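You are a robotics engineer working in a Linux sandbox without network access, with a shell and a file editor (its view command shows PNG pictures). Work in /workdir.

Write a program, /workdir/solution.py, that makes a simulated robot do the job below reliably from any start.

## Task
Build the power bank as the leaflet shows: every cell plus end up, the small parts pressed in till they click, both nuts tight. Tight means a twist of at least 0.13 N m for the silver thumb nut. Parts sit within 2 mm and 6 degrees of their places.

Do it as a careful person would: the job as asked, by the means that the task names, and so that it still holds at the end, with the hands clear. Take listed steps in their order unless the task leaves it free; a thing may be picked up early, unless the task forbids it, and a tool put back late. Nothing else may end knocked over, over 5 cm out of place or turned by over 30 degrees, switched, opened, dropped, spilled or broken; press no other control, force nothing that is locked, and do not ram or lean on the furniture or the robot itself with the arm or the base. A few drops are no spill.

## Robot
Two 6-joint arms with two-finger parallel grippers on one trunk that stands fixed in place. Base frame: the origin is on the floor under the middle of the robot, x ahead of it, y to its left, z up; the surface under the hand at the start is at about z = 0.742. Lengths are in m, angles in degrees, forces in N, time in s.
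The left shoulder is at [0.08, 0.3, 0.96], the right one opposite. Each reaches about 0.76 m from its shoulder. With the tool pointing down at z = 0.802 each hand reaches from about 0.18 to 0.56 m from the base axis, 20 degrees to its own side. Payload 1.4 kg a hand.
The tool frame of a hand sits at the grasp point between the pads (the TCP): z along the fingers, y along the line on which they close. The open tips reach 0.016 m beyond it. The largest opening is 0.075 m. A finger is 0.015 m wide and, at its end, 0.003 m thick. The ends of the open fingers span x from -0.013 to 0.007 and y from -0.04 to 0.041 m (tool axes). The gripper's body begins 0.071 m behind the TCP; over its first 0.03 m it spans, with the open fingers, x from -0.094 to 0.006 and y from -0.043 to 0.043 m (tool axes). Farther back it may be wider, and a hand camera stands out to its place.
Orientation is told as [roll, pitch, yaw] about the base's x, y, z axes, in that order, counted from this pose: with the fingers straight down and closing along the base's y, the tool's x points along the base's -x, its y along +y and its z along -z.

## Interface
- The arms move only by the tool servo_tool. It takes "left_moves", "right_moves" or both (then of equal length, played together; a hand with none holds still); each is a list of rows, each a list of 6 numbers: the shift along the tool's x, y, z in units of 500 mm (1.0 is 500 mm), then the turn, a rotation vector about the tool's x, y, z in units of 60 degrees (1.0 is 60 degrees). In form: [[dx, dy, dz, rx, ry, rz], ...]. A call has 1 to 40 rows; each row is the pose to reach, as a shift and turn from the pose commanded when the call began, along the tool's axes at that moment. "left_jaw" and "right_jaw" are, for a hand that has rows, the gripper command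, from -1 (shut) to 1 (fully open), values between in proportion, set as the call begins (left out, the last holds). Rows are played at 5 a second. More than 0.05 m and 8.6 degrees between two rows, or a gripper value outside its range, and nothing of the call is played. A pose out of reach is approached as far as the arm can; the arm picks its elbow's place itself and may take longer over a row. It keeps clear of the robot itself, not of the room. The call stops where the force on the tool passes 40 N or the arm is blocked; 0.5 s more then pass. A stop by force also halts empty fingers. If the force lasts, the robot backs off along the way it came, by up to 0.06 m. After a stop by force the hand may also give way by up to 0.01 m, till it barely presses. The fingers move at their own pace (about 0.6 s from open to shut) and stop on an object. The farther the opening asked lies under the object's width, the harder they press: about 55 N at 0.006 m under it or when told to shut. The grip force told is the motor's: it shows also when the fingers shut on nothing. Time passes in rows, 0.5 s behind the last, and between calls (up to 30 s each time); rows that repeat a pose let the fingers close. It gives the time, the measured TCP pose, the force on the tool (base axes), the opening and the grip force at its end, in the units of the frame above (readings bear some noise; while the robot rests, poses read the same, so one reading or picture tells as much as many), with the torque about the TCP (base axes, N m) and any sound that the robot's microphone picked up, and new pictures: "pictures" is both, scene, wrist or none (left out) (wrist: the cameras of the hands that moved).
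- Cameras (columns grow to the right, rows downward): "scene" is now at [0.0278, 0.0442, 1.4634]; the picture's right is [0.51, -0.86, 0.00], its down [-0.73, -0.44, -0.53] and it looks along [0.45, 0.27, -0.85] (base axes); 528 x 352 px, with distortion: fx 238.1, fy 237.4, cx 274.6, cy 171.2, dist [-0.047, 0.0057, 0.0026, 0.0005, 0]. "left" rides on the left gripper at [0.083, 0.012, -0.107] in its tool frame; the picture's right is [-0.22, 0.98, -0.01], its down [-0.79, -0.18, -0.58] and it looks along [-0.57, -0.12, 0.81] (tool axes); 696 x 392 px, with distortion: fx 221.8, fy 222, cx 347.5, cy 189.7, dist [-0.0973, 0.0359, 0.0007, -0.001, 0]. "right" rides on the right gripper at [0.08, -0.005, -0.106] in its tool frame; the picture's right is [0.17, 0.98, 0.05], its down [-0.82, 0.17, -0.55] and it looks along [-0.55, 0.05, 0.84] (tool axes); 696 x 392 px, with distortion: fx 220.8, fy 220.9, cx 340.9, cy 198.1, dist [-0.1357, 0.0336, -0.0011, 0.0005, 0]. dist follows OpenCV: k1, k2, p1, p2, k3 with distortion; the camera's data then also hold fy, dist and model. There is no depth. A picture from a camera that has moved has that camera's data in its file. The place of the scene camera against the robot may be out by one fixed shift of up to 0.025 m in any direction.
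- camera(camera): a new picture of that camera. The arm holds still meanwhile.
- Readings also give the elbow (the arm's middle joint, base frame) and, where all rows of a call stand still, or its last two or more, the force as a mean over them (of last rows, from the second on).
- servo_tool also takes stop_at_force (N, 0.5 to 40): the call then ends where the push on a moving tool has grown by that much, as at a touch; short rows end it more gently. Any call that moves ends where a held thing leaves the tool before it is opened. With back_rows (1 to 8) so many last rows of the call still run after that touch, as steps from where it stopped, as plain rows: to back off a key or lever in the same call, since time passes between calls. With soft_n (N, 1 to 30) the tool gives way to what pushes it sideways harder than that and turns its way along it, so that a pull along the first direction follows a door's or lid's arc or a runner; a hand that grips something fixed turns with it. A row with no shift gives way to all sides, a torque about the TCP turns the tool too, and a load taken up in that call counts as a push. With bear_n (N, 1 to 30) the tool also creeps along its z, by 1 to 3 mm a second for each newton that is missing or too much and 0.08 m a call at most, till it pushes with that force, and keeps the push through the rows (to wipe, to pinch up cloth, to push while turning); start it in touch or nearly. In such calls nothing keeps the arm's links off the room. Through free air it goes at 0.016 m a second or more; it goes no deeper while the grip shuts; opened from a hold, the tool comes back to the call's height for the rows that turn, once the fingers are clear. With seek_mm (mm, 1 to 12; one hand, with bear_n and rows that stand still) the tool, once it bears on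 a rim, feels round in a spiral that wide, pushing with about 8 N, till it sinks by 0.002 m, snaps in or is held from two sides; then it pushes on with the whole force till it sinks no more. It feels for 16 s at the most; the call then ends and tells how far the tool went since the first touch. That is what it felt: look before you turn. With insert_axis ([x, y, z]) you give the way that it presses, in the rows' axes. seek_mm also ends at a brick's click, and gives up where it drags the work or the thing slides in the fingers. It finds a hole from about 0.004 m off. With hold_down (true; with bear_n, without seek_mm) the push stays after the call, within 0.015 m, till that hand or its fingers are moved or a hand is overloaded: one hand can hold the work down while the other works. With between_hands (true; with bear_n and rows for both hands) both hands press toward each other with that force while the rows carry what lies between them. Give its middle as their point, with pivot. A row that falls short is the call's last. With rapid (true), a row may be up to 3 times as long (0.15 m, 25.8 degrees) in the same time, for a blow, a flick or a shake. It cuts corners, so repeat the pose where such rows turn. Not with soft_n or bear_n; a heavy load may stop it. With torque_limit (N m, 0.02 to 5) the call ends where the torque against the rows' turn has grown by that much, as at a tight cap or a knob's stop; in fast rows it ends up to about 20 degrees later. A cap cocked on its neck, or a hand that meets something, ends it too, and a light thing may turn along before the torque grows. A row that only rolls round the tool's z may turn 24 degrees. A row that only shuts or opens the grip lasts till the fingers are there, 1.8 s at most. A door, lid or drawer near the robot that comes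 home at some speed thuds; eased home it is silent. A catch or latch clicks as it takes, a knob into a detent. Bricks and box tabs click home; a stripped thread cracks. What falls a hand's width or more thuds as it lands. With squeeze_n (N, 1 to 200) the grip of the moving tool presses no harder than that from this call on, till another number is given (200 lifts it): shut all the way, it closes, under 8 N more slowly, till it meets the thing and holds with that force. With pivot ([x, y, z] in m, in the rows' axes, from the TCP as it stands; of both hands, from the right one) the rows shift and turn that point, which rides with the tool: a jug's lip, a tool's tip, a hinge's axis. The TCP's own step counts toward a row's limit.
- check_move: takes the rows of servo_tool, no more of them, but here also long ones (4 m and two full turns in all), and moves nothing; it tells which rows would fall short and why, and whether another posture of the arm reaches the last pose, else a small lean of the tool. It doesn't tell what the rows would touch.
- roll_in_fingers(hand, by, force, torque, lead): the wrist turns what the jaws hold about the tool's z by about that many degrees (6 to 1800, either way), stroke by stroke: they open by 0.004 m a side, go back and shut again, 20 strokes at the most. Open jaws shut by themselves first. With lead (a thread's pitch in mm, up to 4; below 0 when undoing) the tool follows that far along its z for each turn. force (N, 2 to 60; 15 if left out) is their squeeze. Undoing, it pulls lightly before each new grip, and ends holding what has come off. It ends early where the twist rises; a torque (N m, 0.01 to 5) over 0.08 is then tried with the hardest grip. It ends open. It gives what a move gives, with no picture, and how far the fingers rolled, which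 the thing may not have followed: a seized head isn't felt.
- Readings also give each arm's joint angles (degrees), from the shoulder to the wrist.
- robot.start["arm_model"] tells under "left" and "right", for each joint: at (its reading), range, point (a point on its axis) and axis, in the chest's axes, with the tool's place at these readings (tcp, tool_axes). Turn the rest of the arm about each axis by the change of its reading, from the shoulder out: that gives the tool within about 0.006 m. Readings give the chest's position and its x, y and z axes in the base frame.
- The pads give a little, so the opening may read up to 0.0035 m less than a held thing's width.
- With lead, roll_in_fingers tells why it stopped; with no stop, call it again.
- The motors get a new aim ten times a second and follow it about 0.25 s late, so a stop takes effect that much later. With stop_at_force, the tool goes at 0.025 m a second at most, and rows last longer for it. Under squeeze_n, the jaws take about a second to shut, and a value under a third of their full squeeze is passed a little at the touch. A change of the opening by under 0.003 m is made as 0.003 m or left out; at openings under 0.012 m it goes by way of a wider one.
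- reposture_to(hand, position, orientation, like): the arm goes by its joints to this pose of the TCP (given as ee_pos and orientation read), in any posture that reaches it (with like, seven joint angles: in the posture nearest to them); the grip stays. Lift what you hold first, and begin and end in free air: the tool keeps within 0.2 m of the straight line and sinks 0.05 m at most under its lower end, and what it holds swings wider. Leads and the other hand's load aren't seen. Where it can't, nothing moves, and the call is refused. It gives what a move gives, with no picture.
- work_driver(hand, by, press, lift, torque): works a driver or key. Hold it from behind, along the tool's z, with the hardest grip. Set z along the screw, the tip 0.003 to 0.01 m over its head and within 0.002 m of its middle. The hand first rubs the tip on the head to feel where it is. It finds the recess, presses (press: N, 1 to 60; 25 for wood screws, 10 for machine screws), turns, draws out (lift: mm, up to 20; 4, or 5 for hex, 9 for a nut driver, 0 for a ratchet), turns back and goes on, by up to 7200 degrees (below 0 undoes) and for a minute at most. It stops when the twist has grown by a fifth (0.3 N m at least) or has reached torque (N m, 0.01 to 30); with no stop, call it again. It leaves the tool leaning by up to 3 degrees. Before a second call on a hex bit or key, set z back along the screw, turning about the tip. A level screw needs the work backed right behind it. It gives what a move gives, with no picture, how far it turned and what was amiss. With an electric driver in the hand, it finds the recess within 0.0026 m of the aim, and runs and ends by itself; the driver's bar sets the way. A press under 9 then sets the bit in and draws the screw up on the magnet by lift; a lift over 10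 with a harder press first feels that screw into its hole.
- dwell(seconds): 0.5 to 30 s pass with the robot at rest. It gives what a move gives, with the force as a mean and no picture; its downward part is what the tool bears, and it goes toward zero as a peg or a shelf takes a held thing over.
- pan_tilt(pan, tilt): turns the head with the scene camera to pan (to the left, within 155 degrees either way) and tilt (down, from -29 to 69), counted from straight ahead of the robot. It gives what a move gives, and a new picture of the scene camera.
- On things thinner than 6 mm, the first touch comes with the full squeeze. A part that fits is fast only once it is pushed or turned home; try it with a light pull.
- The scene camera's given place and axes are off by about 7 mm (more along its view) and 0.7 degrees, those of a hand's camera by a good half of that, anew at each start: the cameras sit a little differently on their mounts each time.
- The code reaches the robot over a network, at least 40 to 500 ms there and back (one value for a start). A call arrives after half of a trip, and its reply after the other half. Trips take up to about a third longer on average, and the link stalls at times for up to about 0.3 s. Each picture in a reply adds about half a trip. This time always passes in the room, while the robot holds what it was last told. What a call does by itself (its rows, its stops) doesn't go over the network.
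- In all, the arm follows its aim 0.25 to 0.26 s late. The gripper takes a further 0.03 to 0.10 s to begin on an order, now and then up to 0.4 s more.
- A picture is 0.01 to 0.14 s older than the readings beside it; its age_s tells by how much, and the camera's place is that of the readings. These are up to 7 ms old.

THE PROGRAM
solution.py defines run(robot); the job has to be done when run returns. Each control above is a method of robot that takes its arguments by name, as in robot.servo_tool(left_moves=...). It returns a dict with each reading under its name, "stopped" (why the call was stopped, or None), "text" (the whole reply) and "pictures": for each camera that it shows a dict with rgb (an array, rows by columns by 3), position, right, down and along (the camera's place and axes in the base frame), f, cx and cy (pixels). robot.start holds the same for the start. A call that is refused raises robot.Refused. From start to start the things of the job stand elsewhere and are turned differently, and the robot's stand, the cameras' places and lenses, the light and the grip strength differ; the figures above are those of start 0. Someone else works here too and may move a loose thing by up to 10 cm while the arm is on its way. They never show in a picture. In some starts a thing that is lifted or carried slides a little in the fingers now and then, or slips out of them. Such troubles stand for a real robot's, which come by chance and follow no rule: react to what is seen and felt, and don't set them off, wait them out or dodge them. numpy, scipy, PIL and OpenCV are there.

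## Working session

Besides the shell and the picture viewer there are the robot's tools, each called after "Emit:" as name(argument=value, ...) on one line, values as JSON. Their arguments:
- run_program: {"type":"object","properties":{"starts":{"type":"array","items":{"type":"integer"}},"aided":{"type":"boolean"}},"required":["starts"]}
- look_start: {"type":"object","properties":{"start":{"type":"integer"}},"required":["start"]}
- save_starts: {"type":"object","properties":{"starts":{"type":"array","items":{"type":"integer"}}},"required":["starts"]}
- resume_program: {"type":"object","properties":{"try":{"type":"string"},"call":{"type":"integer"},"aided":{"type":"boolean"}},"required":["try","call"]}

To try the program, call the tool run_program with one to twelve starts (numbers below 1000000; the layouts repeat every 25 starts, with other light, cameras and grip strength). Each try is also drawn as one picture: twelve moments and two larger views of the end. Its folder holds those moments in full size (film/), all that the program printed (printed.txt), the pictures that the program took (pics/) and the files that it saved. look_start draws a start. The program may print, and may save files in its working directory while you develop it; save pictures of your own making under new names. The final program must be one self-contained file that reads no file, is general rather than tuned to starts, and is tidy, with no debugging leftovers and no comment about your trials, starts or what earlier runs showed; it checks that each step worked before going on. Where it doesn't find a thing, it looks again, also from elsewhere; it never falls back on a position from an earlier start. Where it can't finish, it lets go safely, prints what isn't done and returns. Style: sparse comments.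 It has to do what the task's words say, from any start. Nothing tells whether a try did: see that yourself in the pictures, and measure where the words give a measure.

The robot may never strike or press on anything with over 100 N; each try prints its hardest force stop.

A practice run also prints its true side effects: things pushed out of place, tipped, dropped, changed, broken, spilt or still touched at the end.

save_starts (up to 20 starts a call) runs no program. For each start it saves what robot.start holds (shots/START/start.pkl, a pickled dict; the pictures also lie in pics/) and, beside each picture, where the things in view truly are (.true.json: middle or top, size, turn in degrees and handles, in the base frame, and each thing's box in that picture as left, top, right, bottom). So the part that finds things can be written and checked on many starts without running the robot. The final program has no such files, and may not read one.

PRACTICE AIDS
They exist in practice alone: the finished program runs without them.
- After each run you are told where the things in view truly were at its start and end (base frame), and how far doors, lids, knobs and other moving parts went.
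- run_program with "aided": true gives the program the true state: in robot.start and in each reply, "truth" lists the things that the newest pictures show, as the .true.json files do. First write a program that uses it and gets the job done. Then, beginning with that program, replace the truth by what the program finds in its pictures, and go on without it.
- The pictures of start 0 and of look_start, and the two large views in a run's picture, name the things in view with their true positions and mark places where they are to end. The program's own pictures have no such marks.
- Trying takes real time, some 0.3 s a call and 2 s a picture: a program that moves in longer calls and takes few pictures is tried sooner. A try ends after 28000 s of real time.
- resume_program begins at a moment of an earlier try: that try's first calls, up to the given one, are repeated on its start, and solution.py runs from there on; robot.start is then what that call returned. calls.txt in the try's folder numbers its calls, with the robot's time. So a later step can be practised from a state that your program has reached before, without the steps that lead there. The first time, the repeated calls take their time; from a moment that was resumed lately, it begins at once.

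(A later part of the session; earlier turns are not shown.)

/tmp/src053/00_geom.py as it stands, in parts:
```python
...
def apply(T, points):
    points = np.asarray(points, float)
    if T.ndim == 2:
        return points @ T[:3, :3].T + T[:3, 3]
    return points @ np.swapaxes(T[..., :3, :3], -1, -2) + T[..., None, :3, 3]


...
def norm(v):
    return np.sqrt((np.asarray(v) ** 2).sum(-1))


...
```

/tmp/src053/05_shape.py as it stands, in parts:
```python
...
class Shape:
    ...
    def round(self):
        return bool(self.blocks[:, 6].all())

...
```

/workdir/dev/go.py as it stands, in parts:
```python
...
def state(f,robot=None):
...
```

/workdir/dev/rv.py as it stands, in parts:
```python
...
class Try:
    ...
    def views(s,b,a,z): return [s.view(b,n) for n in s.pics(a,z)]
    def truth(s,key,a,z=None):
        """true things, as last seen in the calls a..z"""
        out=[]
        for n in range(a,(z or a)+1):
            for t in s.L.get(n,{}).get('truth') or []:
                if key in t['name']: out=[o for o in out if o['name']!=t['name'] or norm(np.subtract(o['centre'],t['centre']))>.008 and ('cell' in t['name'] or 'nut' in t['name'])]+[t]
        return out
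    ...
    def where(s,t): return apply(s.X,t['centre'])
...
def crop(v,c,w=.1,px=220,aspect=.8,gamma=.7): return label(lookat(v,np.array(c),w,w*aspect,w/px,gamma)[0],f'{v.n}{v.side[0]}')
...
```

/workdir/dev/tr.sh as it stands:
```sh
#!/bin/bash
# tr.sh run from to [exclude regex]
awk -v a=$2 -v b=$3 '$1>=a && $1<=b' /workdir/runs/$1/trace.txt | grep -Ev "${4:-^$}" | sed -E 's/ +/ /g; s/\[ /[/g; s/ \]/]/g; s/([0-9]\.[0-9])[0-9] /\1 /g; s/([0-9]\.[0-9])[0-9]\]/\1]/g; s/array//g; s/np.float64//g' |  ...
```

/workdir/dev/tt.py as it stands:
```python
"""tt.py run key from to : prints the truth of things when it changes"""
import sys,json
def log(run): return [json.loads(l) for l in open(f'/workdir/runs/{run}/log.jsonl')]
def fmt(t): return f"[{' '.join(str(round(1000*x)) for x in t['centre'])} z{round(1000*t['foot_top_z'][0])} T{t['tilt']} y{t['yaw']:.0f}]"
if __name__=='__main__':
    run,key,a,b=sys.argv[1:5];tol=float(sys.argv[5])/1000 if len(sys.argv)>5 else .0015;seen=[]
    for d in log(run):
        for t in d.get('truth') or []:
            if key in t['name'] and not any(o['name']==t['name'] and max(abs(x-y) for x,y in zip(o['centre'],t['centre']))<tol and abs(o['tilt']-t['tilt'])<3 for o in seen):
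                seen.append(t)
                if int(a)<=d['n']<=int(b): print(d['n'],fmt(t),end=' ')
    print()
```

```bash
cd /workdir && cat src/05_shape.py
```

```text
# ---------------------------------------------------------------- shapes

def corners(low, high):
    return np.array(list(itertools.product(*zip(low, high))))


def compass(count):
    angles = np.arange(count) * 2 * np.pi / count
    return np.c_[np.cos(angles), np.sin(angles), 0 * angles]


FACES = np.r_[compass(16), [UP, -UP]]


class Shape:
    """Edges, coloured spots and solid blocks of a part, given in millimetres about its underside."""

    def __init__(self, name):
        self.name, self.scale, self.plainness = name, MM, 1.0
        self.lies = [np.eye(3)]
        self.edges, self.spots, self.blocks = np.zeros((0, 8)), {}, np.zeros((0, 7))
        self.tags = []  # dev

    def rim(self, z, w, h=None, r=0.0, at=(0, 0), weight=1.0):
        """A level rectangle with rounded corners, or a circle where only w is given."""
        h, r = (w, w / 2) if h is None else (h, r)
        step = np.clip((w + h) / 30, 1.5, 3.5)
        for k in range(4):
            a, b = np.roll([w / 2 - r, h / 2 - r], k)
            side, bend = ((np.arange(n) + 0.5) / max(n, 1) for n in (int(2 * b / step), round(r * np.pi / 2 / step)))
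            angle, y = np.r_[0 * side, bend * np.pi / 2], np.r_[(2 * side - 1) * (b - 0.5), 0 * bend + b]
            out = np.c_[np.cos(angle), np.sin(angle), 0 * y] @ rot(2, k * np.pi / 2).T
            points = np.c_[0 * y + a, y, 0 * y] @ rot(2, k * np.pi / 2).T + r * out + (*at, z)
            self.edges = np.r_[self.edges, np.c_[points, np.cross(UP, out), 0 * y, 0 * y + weight]]
        self.tags += [("rim", z, w, h, *at)] * (len(self.edges) - len(self.tags))  # dev
        return self

    def line(self, a, b, radius=0.0, weight=1.0):
        """A straight edge, or both outlines of a rod."""
        a, b = np.array(a, float), np.array(b, float)
        count = int(np.clip(norm(b - a) / 1.5, 2, 16))
        points = a + (b - a) * ((np.arange(count) + 0.5) / count)[:, None]
        for side in {radius, -radius}:
            self.edges = np.r_[self.edges, np.c_[points, np.tile([*unit(b - a), side, weight], (count, 1))]]
        self.tags += [("line", *a.tolist(), *b.tolist(), radius)] * (len(self.edges) - len(self.tags))  # dev
        return self

    def solid(self, low, high, w, h=None, at=(0, 0)):
        block = [*at, (low + high) / 2, w / 2, (h or w) / 2, (high - low) / 2, 0 if h else w / 2]
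        self.blocks = np.r_[self.blocks, [block]]
        return self

    def block(self, low, high, w, h=None, at=(0, 0), weights=(1.0, 0.5, 0.5)):
        """A box or a cylinder; the weights tell how plain its top, sides and bottom are to see."""
        top, sides, bottom = weights
        self.solid(low, high, w, h, at).rim(high, w, h, at=at, weight=top).rim(low, w, h, at=at, weight=bottom)
        for x, y in at + (corners((-w, -h), (w, h)) / 2 if h else np.zeros((1, 2))):
            self.line((x, y, low), (x, y, high), 0 if h else w / 2, sides)
        return self

    def cap(self, low, high, w):
        """The top of a ball, whose outline is that of short rods through its centre."""
        radius = (w * w / 4 / (high - low) + high - low) / 2
        self.edges = np.r_[self.edges, [(0, 0, high - radius, *way, radius, 1) for way in compass(30)]]
        self.tags += [("cap",)] * (len(self.edges) - len(self.tags))  # dev
        return self.solid(low, high, 0.22 * w).solid(low, (low + high) / 2, 0.72 * w)

    def slab(self, low, high, w, h, at=(0, 0), weight=1.0):
        """A thin box that shows by its outline alone; a weight below zero counts on the far side only."""
        return self.solid(low, high, w, h, at).rim(high, w, h, at=at, weight=-weight).rim(low, w, h, at=at, weight=weight)

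    def guides(self, low, high, w, h, length, wall, at=(0, 0)):
        for x, y in corners((-0.5, -0.5), (0.5, 0.5)):
            a, b, back = at[0] + x * (w + 1 + wall), at[1] + y * (h + 1 + wall), length - wall
            self.slab(low, high, length, wall, (a - back * x, b), 0.4).slab(low, high, wall, length, (a, b - back * y), 0.4)
        return self

    def paint(self, colour, xs, ys, zs):
        self.spots[colour] = np.r_[self.spots.get(colour, np.zeros((0, 3))), list(itertools.product(xs, ys, zs))]
        return self

    @property
    def round(self):
        return bool(self.blocks[:, 6].all())

    def box(self):
        return np.array([(self.blocks[:, :3] - self.blocks[:, 3:6]).min(0), (self.blocks[:, :3] + self.blocks[:, 3:6]).max(0)])

    def reach(self, way):
        """How far the shape reaches in the direction."""
        flat = np.where(self.blocks[:, 6] > 0, self.blocks[:, 6] * norm(way[:2]), self.blocks[:, 3:5] @ abs(way[:2]))
        return (self.blocks[:, :3] @ way + flat + self.blocks[:, 5] * abs(way[2])).max() * self.scale

    def bounds(self):
        return self.box * self.scale

    def balls(self):
        points = self.edges[self.edges[:, 6] == 0, :3] * self.scale
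        return np.c_[points, 0 * points[:, 0]][::len(points) // 150 + 1]

    def planes(self, T):
        blocks = self.blocks * self.scale
        round_by = blocks[:, 6:] * (1 - abs(FACES).sum(1))
        normals = FACES @ T[:3, :3].T
        depth = apply(T, blocks[:, :3]) @ normals.T + blocks[:, 3:6] @ abs(FACES).T + round_by
        return np.concatenate([np.broadcast_to(normals, depth.shape + (3,)), depth[..., None]], -1)

    def edges_seen(self, T, eye):
        local = apply(inv(T), eye)
        far_side = np.cross(self.edges[:, 3:6], local - self.edges[:, :3] * self.scale)[:, 2] > 0
        edges = self.edges[(self.edges[:, 7] > 0) | (self.edges[:, 7] < 0) & far_side]
        points, tangents = edges[:, :3] * self.scale, edges[:, 3:6]
        points = points + edges[:, 6:7] * self.scale * unit(np.cross(tangents, local - points))
        k = abs((unit(local - points) * tangents).sum(1)) < 0.97
        k &= (points[:, 2] > self.bounds()[0, 2] - MM) & (norm(points[:, :2]) * self.round < self.bounds()[1, 0] + 0.1 * MM)
        k &= ~hidden(eye, apply(T, points), self.planes(T) - [0, 0, 0, 0.3 * MM])
        return points[k], tangents[k], abs(edges[k, 7])

    def spots_seen(self, T, eye):
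        """The spots of each colour, without those on faces that are turned away."""
        planes, seen = self.planes(T) - [0, 0, 0, 0.3 * MM], {}
        for colour, points in self.spots.items():
            world = apply(T, points * self.scale)
            seen[colour] = points[(self.distance(T, world) < -0.6 * MM) | ~hidden(eye, world, planes)] * self.scale
        return {colour: points for colour, points in seen.items() if len(points)}

    def distance(self, T, points):
        blocks = self.blocks * self.scale
        d = abs(apply(inv(T), points)[..., None, :] - blocks[:, :3]) - blocks[:, 3:6]
        x, y = d[..., 0] + blocks[:, 6], d[..., 1] + blocks[:, 6]
        flat = np.hypot(np.maximum(x, 0), np.maximum(y, 0)) + np.minimum(np.maximum(x, y), 0) - blocks[:, 6]
        outside = np.hypot(np.maximum(flat, 0), np.maximum(d[..., 2], 0))
        return (outside + np.minimum(np.maximum(flat, d[..., 2]), 0)).min(-1)


STUDS = (-49.0, 0.0), (49.0, 0.0)
POCKETS = [(x, y) for y in (10.5, -10.5) for x in (-31.5, -10.5, 10.5, 31.5)]
BUTTON_AT, LAMP_AT, PORT_AT = (-26.0, 0.0), (-2.0, 0.0), (24.0, 0.0)
PARTS = {"pink cell": 4, "green cell": 4, "sleeve": 1, "contact plate": 1, "top plate": 1, "charge board": 1,
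         "lamp chip": 1, "button": 1, "dome": 1, "port block": 1, "nut": 2}
ON_RISERS = "contact plate", "top plate", "charge board", "lamp chip"
# The angles about its x at which a part can also come to rest.
LIES = {"pink cell": [90], "green cell": [90], "sleeve": [90], "contact plate": [180], "charge board": [180],
        "lamp chip": [180, 90], "port block": [180, 90], "nut": [180, 90, 57], "button": [180, 90, 67], "dome": [180, 90, 62]}


def make_shapes():
    shapes = {name: Shape(name) for name in ("holder", "jig", "holder in jig", "rack", *PARTS)}
    for holder in shapes["holder"], shapes["holder in jig"]:
        holder.block(16.2, 22, 111, 48.6, weights=(1, 0, 0)).block(0, 16.2, 115.6, 54, weights=(0.3, 0.3, 0.7))
        holder.line((-20, -27.5, 9.6), (20, -27.5, 9.6)).line((-20, -27.4, 15.8), (20, -27.4, 15.8))
        holder.paint("yellow", (-15, -5, 5, 15), [-27.5], [13]).paint("black", range(-42, 43, 21), (-19, 0, 19), [22])
        for at in POCKETS:
            holder.rim(22, 18.2, 18.2, 6.2, at)
        for at in STUDS:
            holder.block(22, 99, 4, at=at, weights=(0, 1, 0))
    for jig in shapes["jig"], shapes["holder in jig"]:
        jig.block(-6.7, -1, 164.6, 92, weights=(0.7, 0, 0.7))
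        jig.paint("wood", (-74, 74), (-38, -12, 12, 38), [-1]).paint("wood", (-25, 0, 25), [-38], [-1])
        for side in (-1, 1):
            jig.solid(0, 7, 23, 10, (54.4 * side, -33)).solid(0, 7, 9, 40, (63.7 * side, -10))
    rack = shapes["rack"].solid(0, 17, 191, 90.5).rim(17, 191, 90.5, 5).rim(0, 191, 90.5, 5)
    rack.paint("wood", (-90, -50, 0, 50, 90), (-40, 0, 40), [17])
    for at in itertools.product((-75.6, -25.2, 25.2, 75.6), (-25.2, 25.2)):
        rack.rim(17, 19.6, 19.6, 7, at)
    for colour in ("pink", "green"):
        cell = shapes[colour + " cell"].block(0, 64, 18, weights=(0, 1, 0.6)).rim(65, 7.5).rim(64.8, 15.3)
        cell.paint(colour, [0], [0], range(8, 58, 6))
    plate = shapes["contact plate"].slab(0, 4, 106, 44.2).guides(4, 6, 70, 36, 8.4, 1.2).line((42.2, -21, 4), (42.2, 21, 4))
    plate.paint("yellow", (-42, -20, 0, 20, 36), (-18, 0, 18), [3]).paint("red", [48], (-17, -12, -7, 7, 12, 17), [4])
    for side, at in zip((-1, 1), STUDS):
        plate.rim(4, 5, at=at).rim(4, 80.5, 8.5, at=(0, 10.5 * side))
    board = shapes["charge board"].slab(1.3, 2.6, 69.8, 35.8).solid(0, 1.3, 60, 28)
    board.solid(2.6, 5.7, 6, 6, BUTTON_AT).rim(5.7, 6.2, 6.2, at=BUTTON_AT)
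    board.paint("black", (-6, 2), (-4, 4), [3]).paint("black", (21, 27), (-10, 0, 10), [3])
    board.paint("blue", (-32, -17), (-10, 10), [2.8]).paint("blue", (-12, -2, 8), (-15.5, 15.5), [2.8])
    for at, size in (LAMP_AT, np.array([18, 18])), (PORT_AT, np.array([16.3, 30.2])):
        board.rim(3, *size, at=at).guides(2.6, 4.6, *size, 6.4, 2, at)
        board.paint("white", *(at + (size / 2 + 1.4) * [[-1], [1]]).T, [4.6])
    chip = shapes["lamp chip"].block(0, 5, 18, 18, weights=(1, 0.2, 0.4)).rim(5.6, 13.7)
    chip.paint("yellow", (-3, 0, 3), (-3, 0, 3), [5.5]).paint("white", (-5, 5), (-5, 5), [0])
    port = shapes["port block"].block(0, 14.8, 16, 29.8)
    port.paint("white", (-5, 0, 5), (-12.5, 0, 12.5), [15]).paint("white", (-4, 4), (-10, 0, 10), [0])
    port.paint("dim", (-3.5, 0, 3.5), (-7, 7), [15]).paint("white", [0], (-2, 0, 2), [12])
    for y in (-7.1, 7.1):
        port.rim(15.2, 12.6, 5.6, at=(0, y))
    sleeve = shapes["sleeve"].rim(70, 116, 54).rim(70, 112, 49.6, weight=0.5).rim(0, 116, 54)
    for x, y in corners((-57.6, -26.6), (57.6, 26.6)):
        sleeve.line((x, y, 0), (x, y, 70))
    for side in (-1, 1):
        sleeve.solid(0, 70, 114, 2, (0, 26 * side)).solid(0, 70, 2, 52, (57 * side, 0))
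    sleeve.paint("teal", (-50, -17, 17, 50), (-26, 26), (10, 35, 60))
    top = shapes["top plate"].block(0, 6, 116.1, 54.1, weights=(1, 0, 1))
    top.rim(6, 7.5, at=BUTTON_AT).rim(6, 20.3, at=LAMP_AT).rim(6, 19.2, 33.4, at=PORT_AT)
    top.paint("black", (-52, -38, -24, 40, 52), (-21, -10, 10, 21), [4])
    for at in STUDS:
        top.rim(6, 4.8, at=at)
    nut = shapes["nut"].block(3.6, 12.6, 19.8, weights=(1, 0.3, 0.3)).block(0, 3.6, 15, weights=(0.5, 0.2, 1))
    nut.rim(13, 4.7, weight=2).rim(0, 4.7, weight=2)
    nut.paint("white", (-4.5, 4.5), (-4.5, 4.5), (0, 12.5)).paint("dim", [0], [0], (0, 13))
    button = shapes["button"].block(6, 14, 12.3, weights=(1, 1, 0.7)).block(0, 6, 7.2, weights=(0, 1, 1))
    button.paint("red", (-3.5, 3.5), (-3.5, 3.5), (8, 12)).paint("red", (-1.5, 1.5), (-1.5, 1.5), [2])
    dome = shapes["dome"].block(6, 13.2, 25.8, weights=(0.8, 1, 0.8)).block(0, 6, 19.4, weights=(0, 1, 1)).cap(13.2, 18.3, 25.8)
    dome.paint("white", (-7, 0, 7), (-7, 0, 7), [12]).paint("white", (-5, 5), (-5, 5), [3])
    for name, angles in LIES.items():
        shapes[name].lies += list(rot(0, DEG * np.array(angles)))
    for shape in port, sleeve:
        shape.lies.append(rot(1, 90 * DEG))
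    nut.plainness, dome.plainness, port.plainness = 0.7, 0.85, 0.85
    return shapes


class Thing:
    def __init__(self, shape, T, rating=1.0):
        self.shape, self.T, self.cov, self.rating = shape, T, None, rating
        self.reviewed, self.dubious, self.origin = False, False, None

    def __repr__(self):
        return self.shape.name

    @property
    def middle(self):
        return apply(self.T, np.add(*self.shape.bounds()) / 2)

    @property
    def corners(self):
        return apply(self.T, corners(*self.shape.bounds()))

    @property
    def upright(self):
        return self.T[2, 2] > 0.9

    @property
    def radius(self):
        return norm(np.subtract(*self.shape.bounds())) / 2

    def doubt(self, flat, height, tilt, turn):
        """Sets how far the pose may be off, in millimetres and degrees about the vertical."""
        R = np.kron(np.eye(2), self.T[:3, :3])
        self.cov = R.T @ np.diag(np.r_[MM * np.array([flat, flat, height]), DEG * np.array([tilt, tilt, turn])] ** 2) @ R
        return self


# Sections through a finger along the tool's z: z, back x, front x, thickness.
FINGER = MM * np.array([[14.2, -6.5, 6.5, 3], [0, -20, 6.5, 5], [-16, -35, 6.5, 8], [-31, -50, 6.5, 14],
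                        [-44, -70, 6.5, 19.5], [-52, -92, 6.5, 22], [-72, -92, 6.5, 22]])
PALM = MM * np.array([[[-96, -45, -105], [8, 45, -70]], [[-75, -45, -72], [-10, 45, -60]],
                      [[-80, -36, -200], [-8, 36, -105]]])


def hand_hulls(gap):
    """The palm and the fingers as six-sided solids, each given by its corners."""
    hulls = [corners(*box)[[0, 2, 4, 6, 1, 3, 5, 7]] for box in PALM]
    for side in (-1, 1):
        rings = [corners((back, side * gap / 2, z), (front, side * (gap / 2 + thick), z))[::2]
                 for z, back, front, thick in FINGER]
        hulls += [np.r_[a, b] for a, b in zip(rings, rings[1:])]
    return np.array(hulls)


def cover(hull, spacing, radius):
    """Balls spread over the faces of a six-sided solid."""
    grid = hull.reshape(2, 2, 2, 3)
    for _ in range(3):
        grid = np.linspace(*grid, int(norm(grid[1] - grid[0]).max() / spacing) + 2, axis=2)
    outer = np.ones(grid.shape[:3], bool)
    outer[1:-1, 1:-1, 1:-1] = False
    return np.c_[grid[outer], np.full(outer.sum(), radius)]


CAMERA_BALLS = cover(corners((-0.021, -0.021, -0.03), (0.021, 0.021, 0)), 15 * MM, 6 * MM)


@functools.lru_cache
def gripper_balls(gap):
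    spacings = MM * np.array([20, 20, 25] + 2 * [4, 7, 12, 14, 16, 18])
    balls = [cover(hull, spacing, 0.4 * spacing - 1.6 * MM) for hull, spacing in zip(hand_hulls(gap), spacings)]
    return np.concatenate(balls + [[(0.02, 0, -0.135, 0.03), (0.06, 0, -0.135, 0.03)]])


def moved(T, balls):
    return np.c_[apply(T, balls[:, :3]), balls[:, 3]]


def hull_planes(hulls):
    a, b, c = hulls[:, [[0, 4, 0, 2, 0, 1], [1, 5, 1, 3, 2, 3], [2, 6, 4, 6, 4, 5]]].swapaxes(0, 1)
    normals = unit(np.cross(b - a, c - a))
    normals *= np.sign(((a - hulls.mean(1, keepdims=True)) * normals).sum(-1, keepdims=True))
    return np.tile(np.concatenate([normals, (normals * a).sum(-1, keepdims=True)], -1), (1, 3, 1))


def hidden(eye, points, planes):
    """Which points lie behind one of the convex solids."""
    if not len(planes):
        return np.zeros(len(points), bool)
    inside = planes[..., 3] - np.einsum("nk,spk->nsp", points, planes[..., :3], optimize=True)
    slope = inside - (planes[..., 3] - planes[..., :3] @ eye)
    cut = inside / np.where(slope == 0, 1e-12, slope)
    return (np.where(slope < 0, cut, 0).max(-1) < np.minimum(np.where(slope < 0, 1, cut).min(-1), 1)).any(-1)
```

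```bash
cd /workdir && W=190 dev/tr.sh 053_start307 960 1200 'miss|trim|stroke' | head -70
```

```text
962 ADV 15 nut t 2494 cpu 147
962 plan nut [333.7 -197.9 733.6] right 2.0 20
964 seen [-0.0 -0.0 -0.2] 0.6 0.9 10
966 seen [-0.0 0.0 -0.4] 0.6 0.9 9
968 gap 18.1 19.2
969 gauge [0.1 0.1 -0.0 -0.0 -0.4 0.2] [58] 1.0 None
969 ADV 15 nut t 2511 cpu 148
975 gauge [0.0 -0.6 1.9 0.0 -0.3 -0.2] [62] 0.9 (([-0.48, 0.6 , -0.0]), 0.9, [25, 70], (0.33))
983 depth [-0.8 0.4 -1.3 -0.0 0.5 0.0] [-3.2 -3.5 0.] seek
987 depth [0.5 -0.8 -0.9 -0.1 0.5 0.0] [4.1 4.7 0.4] seek
988 STOP stopped in row 3 (right hand): it sank and bears again, or is held from two sides; the commanded pose is now the measured one 
990 depth [1.8 -8.1 -6.9 -3.7 0.2 -0.0] [1.6 2.6 -0.4] seek
993 gauge [-0.2 -0.8 0.1 23.5 -6.8 -0.2] [22, 48] 1.0 (([0. , 0.21, 0.7]), 0.9, [26, 29], (0.34))
1000 depth [1.8 -0.6 -3.4 -0.6 0.7 -0.1] [-2.3 -5.5 1.2] seek
1003 gauge [0.1 1.0 0.9 4.6 -0.3 0.1] [50, 44] 0.7 (([-0.88, -0.18, 0.2]), 0.86, [26, 32], (0.34))
1003 driven 1.1 4.7 4.0
1007 inspect nut [-0.1 5.7 9.2 9.5 1.6 -0.9] [12, 19, 21] 0.2 0
1012 inspect nut [0.7 3.5 8.5 5.4 -1.3 -0.7] [13, 16, 16] 0.1 0
1012 TROUBLE the nut is not to be seen in its place 
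1012 ADV 15 nut t 2631 cpu 154
1020 lies nut [(91, 41, 19), (90, 33, 13), (56, 26, 8), (58, 24, 7), (100, 56, 28), (82, 37, 16), (52, 29, 9)]
1020 lies nut [(55, 22, 6), (89, 20, 4), (56, 17, 1), (179, 16, 1), (51, 29, 14), (53, 23, 6), (48, 28, 14)]
1020 found [(nut, 50), (nut, 25)]
1020 ADV 15 nut t 2647 cpu 160
1029 lies nut [(59, 10, 0), (56, 8, 0), (89, 8, 0), (3, 7, 0), (40, 10, 0), (43, 12, 0), (77, 11, 0)]
1029 review nut [474.6 100.2 750.1] 1 0.12
1029 TROUBLE the nut was not what it seemed 
1029 ADV 15 nut t 2697 cpu 162
1074 lies nut [(56, 17, 7), (3, 15, 3), (56, 16, 3), (3, 14, 0), (36, 32, 97), (32, 29, 80), (40, 30, 80)]
1074 lies nut [(57, 23, 43), (58, 16, 3), (180, 15, 0), (0, 11, 0), (44, 21, 34), (42, 29, 75), (149, 19, 17)]
1074 found [(nut, 29), (nut, 26)]
1074 lies nut [(91, 25, 52), (89, 22, 40), (3, 19, 33), (57, 22, 31), (86, 22, 35), (77, 22, 33), (24, 32, 111)]
1074 lies nut [(2, 17, 22), (1, 17, 19), (56, 16, 3), (179, 15, 0), (13, 21, 43), (25, 18, 23), (55, 14, 0)]
1074 found [(nut, 32), (nut, 21)]
1074 ADV 15 nut t 2785 cpu 199
1084 lies nut [(57, 20, 10), (90, 19, 7), (91, 16, 2), (56, 12, 0), (66, 22, 15), (75, 24, 19), (104, 16, 2)]
1084 review nut [706.4 154.5 831.6] 0 0.24
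1084 TROUBLE the nut was not what it seemed 
1084 ADV 15 nut t 2856 cpu 201
1096 lies nut [(56, 31, 26), (56, 27, 19), (0, 19, 8), (0, 18, 6), (39, 44, 55), (41, 43, 46), (30, 38, 35)]
1096 lies nut [(56, 31, 37), (57, 30, 34), (1, 14, 1), (1, 14, 0), (28, 35, 47), (28, 34, 44), (33, 21, 16)]
1096 found [(nut, 40), (nut, 28)]
1096 lies nut [(3, 55, 106), (176, 33, 41), (176, 32, 40), (57, 19, 7), (3, 56, 106), (169, 35, 41), (169, 33, 37)]
1096 lies nut [(58, 28, 21), (59, 28, 19), (91, 23, 11), (91, 23, 11), (66, 25, 15), (64, 39, 38), (101, 27, 17)]
1096 found [(nut, 51), (nut, 28)]
1096 ADV 15 nut t 2918 cpu 216
1103 lies nut [(89, 21, 12), (88, 20, 10), (57, 15, 0), (64, 13, 0), (93, 15, 0), (80, 23, 17), (77, 17, 3)]
1103 review nut [668.8 27.6 854.6] 0 0.21
1103 TROUBLE the nut was not what it seemed 
1103 ADV 15 nut t 2955 cpu 218
1148 lies nut [(57, 26, 63), (56, 25, 55), (90, 17, 9), (1, 13, 0), (54, 29, 76), (53, 26, 59), (85, 21, 29)]
1148 lies nut [(58, 21, 32), (56, 20, 23), (1, 12, 0), (0, 11, 0), (41, 29, 72), (41, 34, 101), (31, 22, 36)]
1148 found [(nut, 31), (nut, 21)]
1148 lies nut [(91, 26, 59), (58, 22, 33), (90, 21, 32), (90, 20, 24), (103, 31, 90), (73, 26, 55), (74, 26, 61)]
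1148 lies nut [(91, 22, 32), (91, 21, 29), (90, 19, 20), (57, 12, 0), (87, 20, 24), (97, 14, 0), (82, 12, 0)]
1148 found [(nut, 28), (nut, 19)]
1148 ADV 15 nut t 3042 cpu 257
1158 lies nut [(57, 25, 22), (91, 18, 6), (91, 18, 5), (57, 17, 3), (59, 29, 35), (75, 20, 9), (103, 23, 19)]
1158 review nut [759.5 193.5 821.8] 1 0.29
1158 TROUBLE the nut was not what it seemed 
1158 ADV 15 nut t 3116 cpu 259
1168 lies nut [(55, 21, 19), (57, 17, 4), (89, 14, 0), (2, 12, 0), (32, 26, 32), (33, 25, 29), (96, 16, 0)]
1168 lies nut [(91, 26, 5), (90, 18, 1), (0, 11, 0), (0, 11, 0), (93, 42, 7), (96, 9, 0), (2, 10, 0)]
1168 found [(nut, 23), (nut, 19)]
1168 lies nut [(90, 34, 16), (91, 36, 14), (55, 32, 12), (90, 23, 7), (89, 23, 8), (88, 32, 15), (40, 35, 18)]
1168 lies nut [(90, 20, 9), (55, 21, 8), (56, 17, 1), (56, 16, 1), (91, 13, 0), (55, 7, 0), (78, 16, 2)]
1168 found [(nut, 22), (nut, 17)]
1168 ADV 15 nut t 3155 cpu 270
1174 lies nut [(91, 3, 0), (178, 3, 0), (59, 3, 0), (89, 2, 0), (90, 1, 0), (146, 8, 0), (42, 7, 0)]
1174 review nut [304.2 -59.4 862.6] -1 0.08
```

```bash
cd /workdir && cat dev/ch.py | head -40; python dev/ch.py 15 nut 053.307 2>&1 | cut -c1-1500 | head -20; python dev/tt.py 053_start307 nut 960 1200 2>&1 | cut -c1-200 | head -40
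```

```text
"""true offsets at each depth/driven line of a step: ch.py step key run..."""
from rv import *
import re
step,key=int(sys.argv[1]),sys.argv[2]
for run in sys.argv[3:]:
    t=Try(run);L=open(t.dir+'/trace.txt').read().split('\n')
    a=int(next(l for l in L if f'ADV {step} ' in l).split()[0]);z=int(next(l for l in L if f'ADV {step+1} ' in l or 'END' in l).split()[0])
    b=t.state(a+1);R=b.scene.holder.T[:3,:3];st=STEPS[step];sc=b.scene.holder.shape.scale
    base=t.truth(st.base,a-10,a)[0];mid=lambda n:np.add(*b.scene.shapes[n].bounds())[2]/2
    end=np.array(base['centre'])+R@(sc*np.array([*st.at,st.z]))+UP*(mid(st.name)-mid(st.base));o=[]
    for l in L:
        if re.match(r'\d+ +(depth|driven)',l) and a<int(l.split()[0])<=z:
            n=int(l.split()[0]);c=[x for x in t.truth(key,n-1,n) if norm(x['centre']-end)<.03];w=re.sub(r'[\[\]]',' ',l).split()
            d=(np.subtract(c[0]['centre'],end)@R/MM).round(0).astype(int) if c else '???'
            o.append(f"{n}{w[-1][:2] if w[1]=='depth' else 'DR'}({' '.join(str(round(float(x),1)) for x in w[2:5])}|{d[0]} {d[1]} {d[2]} T{c and c[0]['tilt']})")
    print(run,len(o),*o[:int(os.environ.get('N',14))],'..',o[-1])
053.307 8 983se(-0.8 0.5 -1.3|0 0 6 T3) 987se(0.6 -0.8 -1.0|2 5 7 T2) 990se(1.9 -8.2 -7.0|1 11 3 T32) 1000se(1.9 -0.6 -3.4|-2 1 7 T10) 1003DR(1.1 4.7 4.0|-2 1 7 T10) 1342se(3.8 0.8 6.5|0 3 10 T105) 1346se(6.6 -3.2 0.7|1 8 4 T100) 1350se(9.0 -2.3 0.3|-1 9 3 T94) .. 1350se(9.0 -2.3 0.3|-1 9 3 T94)
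971 [499 -11 847 z840 T2 y-46] 976 [499 -8 847 z841 T2 y-45] 978 [501 -7 846 z839 T1 y-45] 980 [500 -9 845 z839 T2 y-45] 982 [499 -10 842 z836 T3 y-48] 984 [502 -10 846 z840 T2 y-77] 985 [503 -10 844 
```

```bash
cd /workdir && python dev/tt.py 053_start307 nut 960 1400 2>&1 | cut -c1-2500; W=190 dev/tr.sh 053_start307 1200 1420 'miss|trim|stroke|lies' | head -60
```

```text
971 [499 -11 847 z840 T2 y-46] 976 [499 -8 847 z841 T2 y-45] 978 [501 -7 846 z839 T1 y-45] 980 [500 -9 845 z839 T2 y-45] 982 [499 -10 842 z836 T3 y-48] 984 [502 -10 846 z840 T2 y-77] 985 [503 -10 844 z837 T2 y-77] 986 [504 -12 843 z837 T2 y-77] 988 [510 -12 839 z828 T32 y-60] 991 [508 -13 847 z835 T32 y-60] 995 [499 -7 851 z842 T11 y-57] 997 [501 -7 855 z847 T10 y-56] 999 [500 -8 843 z834 T10 y-57] 1004 [484 -3 839 z826 T90 y-125] 1317 [501 -9 855 z843 T90 y-94] 1323 [503 -12 847 z834 T105 y-99] 1325 [505 -11 846 z834 T105 y-99] 1329 [499 -12 846 z833 T104 y-99] 1333 [500 -9 846 z833 T104 y-98] 1340 [502 -10 846 z833 T104 y-99] 1343 [507 -7 849 z836 T100 y-98] 1344 [507 -12 840 z827 T101 y-98] 1347 [508 -10 839 z827 T94 y-96] 1351 [508 -10 841 z828 T93 y-96] 1357 [500 -253 748 z734 T84 y-174] 1360 [502 -252 748 z734 T85 y-174] 1362 [501 -251 747 z735 T90 y-177] 
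1220 found [(nut, 43), (nut, 31)]
1220 found [(nut, 23), (nut, 21)]
1220 ADV 15 nut t 3279 cpu 308
1226 review nut [708.7 -95.3 757.9] 1 0.23
1226 TROUBLE the nut was not what it seemed 
1226 ADV 15 nut t 3329 cpu 309
1236 found [(nut, 33), (nut, 18)]
1236 found [(nut, 46), (nut, 26)]
1236 ADV 15 nut t 3376 cpu 323
1245 review nut [465.5 -201.3 843.9] -1 0.01
1245 TROUBLE the nut was not what it seemed 
1245 ADV 15 nut t 3435 cpu 326
1289 found [(nut, 26), (nut, 24)]
1289 found [(nut, 57), (nut, 26)]
1289 ADV 15 nut t 3520 cpu 351
1297 review nut [467.4 -10.3 832.2] 1 0.3
1297 ADV 15 nut t 3575 cpu 353
1297 plan nut [467.4 -10.3 832.2] right 1.6 25
1301 seen [1.2 -0.4 -0.2] 0.2 0.4 199
1312 sunk [-0.8 -0.1 0.5]
1313 seen [1.1 0.6 0.0] 0.2 0.5 160
1315 gap 18.599999999999998 19.2
1316 gauge [-0.0 0.1 0.1 0.2 0.1 0.2] [23] 0.5 None
1316 ADV 15 nut t 3626 cpu 355
1322 gauge [-0.1 0.2 5.1 -0.1 16.7 0.3] [23, 30] 0.3 (([0.72, -0.32, -0.0]), 0.86, [33, 28], (0.23))
1342 depth [3.7 0.7 6.4 0.0 -0.8 -0.0] [-3.5 -1.9 7.5] seek
1346 depth [6.5 -3.1 0.6 -0.6 -1.0 -0.6] [-1.5 -1.6 2.3] seek
1350 depth [8.9 -2.2 0.2 0.0 -12. -1.5] [1.4 -0.8 2.1] seek
1356 gauge [13.9 -0.8 10.2 0.8 0.7 0.1] [25, 34] 0.5 (([-0.83, 0.09, -0.5]), 0.91, [36, 99], (0.19))
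1359 gauge [1.4 0.9 -2.0 -0.7 4.6 0.1] [54, 47] 0.2 None
1361 gauge [1.5 1.4 -2.9 0.2 5.2 0.0] [50, 38] 0.3 None
1366 END 3776
```

```bash
cd /workdir && ls runs | tail -45 | tr '\n' ' '; for s in 14 15; do for r in 300 303 304 306 307 309 310 315 320 323; do python dev/ch.py $s nut 053.$r 2>/dev/null | cut -c1-700; done; done
```

```text
047_start110 047_start112 047_start120 047_start122 048_start200 048_start204 048_start205 048_start206 048_start209 048_start211 048_start213 048_start214 048_start217 048_start219 048_start222 048_start223 049_start200 049_start204 049_start205 049_start206 049_start209 049_start212 049_start216 049_start218 049_start219 049_start221 049_start223 049_start224 050_start212 051_start212 052_start212 053_start300 053_start301 053_start303 053_start304 053_start306 053_start307 053_start309 053_start310 053_start315 053_start319 053_start320 053_start323 index.txt off 053.300 2 711se(0.2 0.5 -2.0|0 -2 4 T0) 714DR(0.3 4.8 1.2|0 -2 4 T0) .. 714DR(0.3 4.8 1.2|0 -2 4 T0)
053.303 8 1161se(0.9 0.5 -0.3|1 0 7 T2) 1165se(0.6 -2.4 -2.7|-1 1 6 T0) 1165se(0.6 -2.4 -2.7|-1 1 6 T0) 1168DR(3.9 1.7 4.6|-1 1 6 T0) 1175se(0.7 -0.0 -0.7|0 -1 7 T1) 1179se(-0.4 -1.5 -2.3|-1 1 6 T1) 1179se(-0.4 -1.5 -2.3|-1 1 6 T1) 1184DR(1.8 -6.3 14.6|-1 1 6 T1) .. 1184DR(1.8 -6.3 14.6|-1 1 6 T1)
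053.304 4 1153se(0.3 0.0 -1.4|-1 -2 6 T0) 1157se(0.5 0.5 -1.6|-1 -3 5 T0) 1161se(1.5 -0.8 -1.8|-1 -2 5 T0) 1168DR(0.9 4.7 1.8|-1 -2 6 T0) .. 1168DR(0.9 4.7 1.8|-1 -2 6 T0)
053.306 4 914se(-0.4 0.0 -2.0|-1 0 4 T0) 918se(-0.6 -0.0 -2.0|-1 0 4 T0) 918se(-0.6 -0.0 -2.0|-1 0 4 T0) 921DR(3.3 6.7 0.8|-1 0 4 T0) .. 921DR(3.3 6.7 0.8|-1 0 4 T0)
053.307 4 875se(0.3 0.8 -1.9|-1 -2 5 T0) 879se(0.5 0.8 -1.7|-1 -1 5 T0) 883se(1.2 -0.8 -2.6|0 -1 5 T0) 886DR(1.2 4.7 2.4|0 -1 5 T0) .. 886DR(1.2 4.7 2.4|0 -1 5 T0)
053.309 7 1133se(-0.8 -0.3 -1.2|1 -3 5 T0) 1137se(-1.1 -0.0 -1.1|1 -3 5 T0) 1141se(-0.3 0.9 -1.1|0 -2 5 T0) 1162se(-0.8 -1.0 -0.3|2 -4 6 T1) 1166se(-0.5 0.0 -1.1|1 -3 5 T0) 1170se(0.8 2.6 -1.2|-1 -2 6 T1) 1180DR(0.6 5.0 0.2|0 -2 5 T0) .. 1180DR(0.6 5.0 0.2|0 -2 5 T0)
053.310 41 1153se(0.3 -0.4 -1.1|0 -1 6 T0) 1157se(0.4 -0.9 -1.3|0 -1 6 T0) 1161se(1.2 -1.6 -2.7|0 -1 6 T0) 1164DR(6.9 3.8 3.5|0 -1 6 T0) 1167DR(8.3 4.0 1.5|0 -4 6 T1) 1199se(2.4 -2.0 3.7|-3 5 13 T3) 1203se(20.5 -13.4 25.5|? ? ? T[]) 1207se(23.0 -22.3 1.6|? ? ? T[]) 1220se(0.2 -0.1 -0.9|-2 5 8 T6) 1224se(-0.6 -2.0 -1.1|-1 6 8 T5) 1228se(-0.2 -9.8 -0.8|2 12 10 T12) 1242se(0.2 -1.1 0.2|-1 6 11 T25) 1246se(0.7 -0.2 -0.2|-1 5 10 T24) 1250se(2.4 -7.8 -0.1|0 12 11 T29) .. 1576DR(1.5 3.1 2.5|1 -4 5 T2)
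053.315 4 967se(0.3 0.3 0.5|-1 3 6 T1) 971se(-0.9 -0.3 -2.1|0 1 4 T0) 971se(-0.9 -0.3 -2.1|0 1 4 T0) 974DR(0.6 4.1 0.5|0 1 4 T0) .. 974DR(0.6 4.1 0.5|0 1 4 T0)
053.320 7 1006se(0.9 -0.1 -0.3|-2 1 6 T0) 1010se(-0.8 -0.3 -1.8|0 -1 5 T0) 1014se(1.6 -2.7 -1.0|0 1 6 T2) 1061se(0.3 0.4 -1.9|0 -1 5 T0) 1065se(0.1 0.4 -1.9|0 -1 5 T0) 1069se(2.8 -0.7 -2.0|1 -1 5 T3) 1072DR(1.2 5.3 2.6|1 -1 5 T3) .. 1072DR(1.2 5.3 2.6|1 -1 5 T3)
053.323 2 969se(-0.4 -0.1 -3.2|0 1 4 T0) 970DR(0.2 4.2 1.7|1 0 4 T0) .. 970DR(0.2 4.2 1.7|1 0 4 T0)
053.300 2 800se(-0.3 -0.7 -2.5|1 1 4 T0) 803DR(0.4 4.3 1.3|1 1 4 T0) .. 803DR(0.4 4.3 1.3|1 1 4 T0)
053.304 2 1302se(0.9 -0.4 -2.2|0 2 6 T5) 1309DR(0.4 4.6 2.0|0 2 6 T0) .. 1309DR(0.4 4.6 2.0|0 2 6 T0)
053.307 8 983se(-0.8 0.5 -1.3|0 0 6 T3) 987se(0.6 -0.8 -1.0|2 5 7 T2) 990se(1.9 -8.2 -7.0|1 11 3 T32) 1000se(1.9 -0.6 -3.4|-2 1 7 T10) 1003DR(1.1 4.7 4.0|-2 1 7 T10) 1342se(3.8 0.8 6.5|0 3 10 T105) 1346se(6.6 -3.2 0.7|1 8 4 T100) 1350se(9.0 -2.3 0.3|-1 9 3 T94) .. 1350se(9.0 -2.3 0.3|-1 9 3 T94)
053.309 7 1374se(-0.8 -0.2 -0.2|1 4 5 T0) 1378se(-0.6 0.0 -0.1|0 4 5 T0) 1382se(-0.2 -0.2 -0.3|0 4 5 T0) 1409se(0.1 1.4 0.0|0 2 7 T1) 1413se(0.5 0.8 -0.4|-1 3 7 T1) 1417se(0.8 -0.7 -2.5|0 4 6 T0) 1420DR(0.8 5.5 1.6|0 4 5 T0) .. 1420DR(0.8 5.5 1.6|0 4 5 T0)
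053.315 2 1122se(0.1 0.1 -2.6|1 0 4 T0) 1125DR(0.6 3.9 4.4|1 0 4 T0) .. 1125DR(0.6 3.9 4.4|1 0 4 T0)
053.320 4 1292se(0.1 0.6 -2.0|-1 1 5 T0) 1296se(0.1 -0.1 -2.2|0 2 5 T0) 1296se(0.1 -0.1 -2.2|0 2 5 T0) 1299DR(0.2 4.9 0.9|0 2 5 T0) .. 1299DR(0.2 4.9 0.9|0 2 5 T0)
053.323 2 1137se(-0.6 0.4 -2.6|0 -1 4 T1) 1140DR(0.8 4.2 0.4|0 -1 4 T0) .. 1140DR(0.8 4.2 0.4|0 -1 4 T0)
```

```bash
cd /workdir && grep -n "ADV 15" runs/053_start303/trace.txt | head -1; W=170 dev/tr.sh 053_start303 1290 2000 'miss|trim|stroke|ADV|found' | head -90
```

```text
656:1264 ADV 15 nut t 3360 cpu 227
1292 lies nut [(87, 22, 16), (4, 17, 8), (90, 18, 6), (56, 18, 5), (81, 27, 26), (19, 24, 25), (108, 24, 20)]
1292 review nut [682.5 -28.9 754.9] 0 0.27
1292 TROUBLE the nut was not what it seemed 
1303 lies nut [(58, 27, 24), (89, 24, 18), (89, 22, 14), (56, 18, 5), (58, 27, 23), (89, 26, 23), (83, 13, 0)]
1303 lies nut [(56, 26, 32), (56, 26, 32), (92, 15, 0), (3, 14, 0), (56, 27, 33), (57, 28, 35), (52, 21, 19)]
1303 lies nut [(57, 27, 11), (56, 19, 3), (56, 19, 3), (1, 5, 0), (58, 16, 1), (59, 20, 4), (57, 29, 14)]
1303 lies nut [(89, 45, 16), (58, 47, 15), (88, 41, 13), (56, 28, 12), (73, 47, 18), (57, 35, 13), (69, 52, 11)]
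1312 lies nut [(57, 3, 0), (56, 2, 0), (90, 2, 0), (179, 1, 0), (44, 4, 0), (46, 4, 0), (87, 2, 0)]
1312 review nut [698.6 -205.7 869.7] 1 0.04
1312 TROUBLE the nut was not what it seemed 
1322 lies nut [(91, 35, 28), (91, 30, 25), (57, 25, 16), (56, 26, 16), (101, 29, 23), (101, 30, 27), (48, 20, 7)]
1322 lies nut [(93, 36, 26), (91, 31, 22), (1, 23, 15), (0, 23, 14), (102, 27, 18), (100, 34, 28), (21, 29, 25)]
1322 lies nut [(51, 45, 16), (55, 29, 9), (51, 27, 7), (92, 23, 3), (48, 39, 15), (48, 20, 4), (49, 23, 7)]
1322 lies nut [(89, 34, 42), (90, 29, 29), (89, 20, 12), (3, 15, 2), (89, 26, 24), (88, 26, 24), (88, 22, 16)]
1330 lies nut [(2, 11, 0), (58, 11, 0), (91, 11, 0), (177, 9, 0), (6, 13, 0), (57, 11, 0), (91, 11, 0)]
1330 review nut [521.7 -84.4 876.5] 1 0.13
1330 TROUBLE the nut was not what it seemed 
1375 lies nut [(59, 33, 97), (1, 23, 56), (179, 24, 52), (2, 21, 41), (53, 28, 66), (17, 27, 78), (157, 37, 120)]
1375 lies nut [(57, 40, 129), (57, 32, 86), (91, 20, 27), (90, 17, 7), (58, 40, 131), (61, 41, 136), (118, 42, 151)]
1375 lies nut [(89, 22, 32), (91, 20, 23), (90, 17, 7), (58, 16, 3), (80, 19, 19), (101, 20, 24), (82, 17, 7)]
1375 lies nut [(90, 21, 33), (90, 21, 28), (90, 18, 16), (59, 16, 4), (98, 22, 38), (91, 19, 19), (84, 21, 33)]
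1384 lies nut [(91, 27, 28), (89, 25, 21), (87, 23, 18), (56, 17, 3), (98, 17, 2), (79, 25, 22), (74, 26, 24)]
1384 review nut [723.7 282.0 864.1] 0 0.27
1384 plan nut [723.7 282.0 864.1] None inf None
1384 make way 7.2
1384 shunt dome right 2.8 [220. 100. 741.5] 1.0
1386 seen [0. 0.0 0.5] 0.6 0.9 169
1398 sunk [0.4 0.8 -1.1]
1399 seen [-0.2 0.2 0.5] 0.5 0.8 114
1401 gap 26.3 27.0
1402 gauge [0. -0.1 0.3 -0.0 -0.8 0.0] [61] 0.9 None
1406 gauge [-0.1 -0.2 -1.0 -0.3 2.3 -0.9] [51, 44] 0.8 None
1408 gauge [0.2 -0. -1.6 0.1 2.8 -0.9] [52, 44] 0.9 None
1410 plan nut [723.7 282.0 864.1] None inf None
1410 make way 7.1
1410 shunt button right 4.4 [200. 160. 741.5] 1.0
1413 seen [0.0 0.4 0.2] 0.3 0.6 46
1429 sunk [0.3 -2.3 -0.5]
1430 seen [-0.0 -0.2 0.0] 0.4 0.7 25
1432 gap 12.6 12.9
1433 gauge [-0.2 -0.3 0.4 -0.0 0.0 0.0] [36] 0.8 None
1437 gauge [-0.2 1.1 -0.7 0.1 0.6 0.0] [22, 17] 0.5 None
1439 gauge [0.0 2.3 -0.7 1.0 -0.4 0.0] [24, 19] 0.8 None
1441 plan nut [723.7 282.0 864.1] None inf None
1441 make way 7.1
1441 shunt dome right 2.7 [220. 100. 741.5] 1.0
1444 seen [6.3 -2.0 1.3] 0.7 0.3 17
1467 sunk [4.2 -1.8 -1.6]
1468 seen [-0.0 -0.1 0.1] 0.5 0.9 5
1470 gap 26.3 27.0
1471 gauge [-0.7 -0.2 -1.6 -0.1 2.3 -0.3] [53] 0.8 None
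1474 gauge [1.3 0.1 -1.5 0.4 -0.2 -0.2] [51, 41] 0.7 None
1476 gauge [1.1 0.2 0.1 -0.0 -2.8 -0.2] [54, 45] 0.9 None
1478 plan nut [723.7 282.0 864.1] None inf None
1478 make way 6.9
1478 shunt dome right 2.9 [220. 100. 741.5] 1.0
1481 seen [5.9 -1.0 1.0] 0.5 0.3 14
1487 seen [-0.1 0.5 -0.5] 0.5 0.9 1
1489 gap 26.3 27.0
1490 gauge [-0.1 -0.1 -0.0 0.4 0.1 -0.3] [54] 0.7 None
1493 gauge [1.1 -0.1 -1.9 -0.4 1.0 -0.0] [54, 45] 0.8 None
1495 gauge [0.9 -0.0 -1.9 -0.1 1.6 0.0] [53, 46] 0.9 None
1497 plan nut [723.7 282.0 864.1] None inf None
1497 make way 7.4
1497 shunt dome right 2.9 [220. 100. 741.5] 1.0
1500 seen [-0.3 -1.8 0.4] 0.2 0.9 69
1502 seen [-0.0 1.1 -0.7] 0.2 0.7 46
1504 gap 26.3 27.0
1505 gauge [0.4 -0.3 0.0 -0.6 -0.5 0.1] [38] 0.9 None
1509 gauge [-2.3 -0.1 2.5 0.4 -2.0 -0.1] [47, 40] 0.9 None
1511 gauge [-1.8 -0.0 2.3 0.4 -2.6 0.8] [49, 41] 0.9 None
1513 plan nut [723.7 282.0 864.1] None inf None
1513 make way 7.4
1513 shunt button left 3.4 [320. 80. 741.5] 1.0
1518 seen [0.0 -0.0 0.0] 0.6 0.9 8
1522 seen [0. 0.0 0.1] 0.5 0.9 3
1524 gap 12.6 12.9
1525 gauge [-0.2 -1.1 -0.1 -0.7 0.0 0.2] [23] 0.9 None
1529 gauge [-0.5 -1.0 1.2 -0.1 0.2 -0.0] [19, 16] 0.9 None
1531 gauge [-0.2 -0.4 1.7 2.1 -0.8 -0.1] [18, 17] 0.8 None
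1533 plan nut [723.7 282.0 864.1] None inf None
1533 make way 6.9
1533 shunt dome right 2.8 [220. 100. 741.5] 1.0
1536 seen [6.5 -0.3 0.7] 0.5 0.2 23
1537 STOP None , approached as far as the arm can: row 3 (row 3: the arm would meet the robot's body; short by 0.004 m and 2.0 degrees)
1538 TROUBLE the right arm fell short 
1540 END 4205
```

```bash
cd /workdir && python dev/tt.py 053_start303 nut 1290 2000 3 2>&1 | cut -c1-1500
```

```text
(no output)
```

```bash
cd /workdir && W=170 dev/tr.sh 053_start303 1262 1292 'stroke|found' | head -30; cat dev/tt.py; dev/r <<'E'
for run,a,z in (('053.303',1264,1292),):
    t=Try(run);last=None
    for n in range(a,z+30):
        c=[(np.round(np.array(x['centre'])/MM).astype(int).tolist(),x['tilt']) for x in t.truth('nut',n) if x['centre'][2]<.8]
        if c and c!=last: print(n,c);last=c
E
```

```text
1264 ADV 15 nut t 3360 cpu 227
1264 plan nut [667.5 -4.1 748.3] right 3.6 45
1266 seen [26.1 -7.8 -0.3] 0.4 0.2 24
1266 TROUBLE the nut has moved 
1266 ADV 15 nut t 3369 cpu 227
1273 lies nut [(2, 55, 108), (3, 54, 106), (177, 41, 65), (55, 29, 28), (4, 54, 106), (4, 55, 108), (174, 45, 74)]
1273 review nut [692.5 -12.9 748.4] 1 0.55
1273 ADV 15 nut t 3390 cpu 229
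1273 plan nut [692.5 -12.9 748.4] None inf None
1273 make way 9.9
1273 coax nut right [-19.8 -22.5 0.8 0. 0. 0.] [24.7 76.7 48.4 9.4 -11.1 -103.8] 48 0.667
1278 miss [-2.9 1.1 -2.4] 1.5 16
1280 miss [1.6 0.1 2.4] 0.6 16
1286 ADV 15 nut t 3434 cpu 234
1292 lies nut [(87, 22, 16), (4, 17, 8), (90, 18, 6), (56, 18, 5), (81, 27, 26), (19, 24, 25), (108, 24, 20)]
1292 review nut [682.5 -28.9 754.9] 0 0.27
1292 TROUBLE the nut was not what it seemed 
1292 ADV 15 nut t 3452 cpu 236
"""tt.py run key from to : prints the truth of things when it changes"""
import sys,json
def log(run): return [json.loads(l) for l in open(f'/workdir/runs/{run}/log.jsonl')]
def fmt(t): return f"[{' '.join(str(round(1000*x)) for x in t['centre'])} z{round(1000*t['foot_top_z'][0])} T{t['tilt']} y{t['yaw']:.0f}]"
if __name__=='__main__':
    run,key,a,b=sys.argv[1:5];tol=float(sys.argv[5])/1000 if len(sys.argv)>5 else .0015;seen=[]
    for d in log(run):
        for t in d.get('truth') or []:
            if key in t['name'] and not any(o['name']==t['name'] and max(abs(x-y) for x,y in zip(o['centre'],t['centre']))<tol and abs(o['tilt']-t['tilt'])<3 for o in seen):
                seen.append(t)
                if int(a)<=d['n']<=int(b): print(d['n'],fmt(t),end=' ')
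    print()
1264 [([691, -11, 754], 0)]
1285 [([685, -23, 757], 90)]
```

```bash
cd /workdir && dev/r <<'E'
ims=[]
t=Try('053.303');b=t.state(1286)
c=t.where([x for x in t.truth('nut',1285,1292) if x['centre'][2]<.8][0]);print(c,b.scene.level)
for v in t.views(b,1273,1292): ims.append(crop(v,c,.08,230));print(v.n,v.side,round(norm(v.eye-c),2),round(v.support))
t=Try('053.307');b=t.state(1012)
c=apply(t.X,[.484,-.003,.839])
for v in t.views(b,1004,1020)+t.views(b,1289,1301): ims.append(crop(v,c,.08,230));print(v.n,v.side,round(norm(v.eye-c),2),round(v.support))
out(ims)
E
```

```text
[ 0.69 -0.02  0.75] 0.741564332195329
1273 right 0.22 143
1276 right 0.15 20
1278 right 0.15 16
1280 right 0.15 15
1289 right 0.2 98
1290 left 0.33 528
1292 right 0.19 90
1006 left 0.34 270
1007 right 0.18 104
1009 right 0.14 219
1012 left 0.18 35
1014 right 0.24 246
1016 left 0.19 37
1018 right 0.24 62
1020 left 0.19 15
1291 right 0.14 379
1294 left 0.33 282
1297 right 0.15 155
1301 right 0.17 199
```

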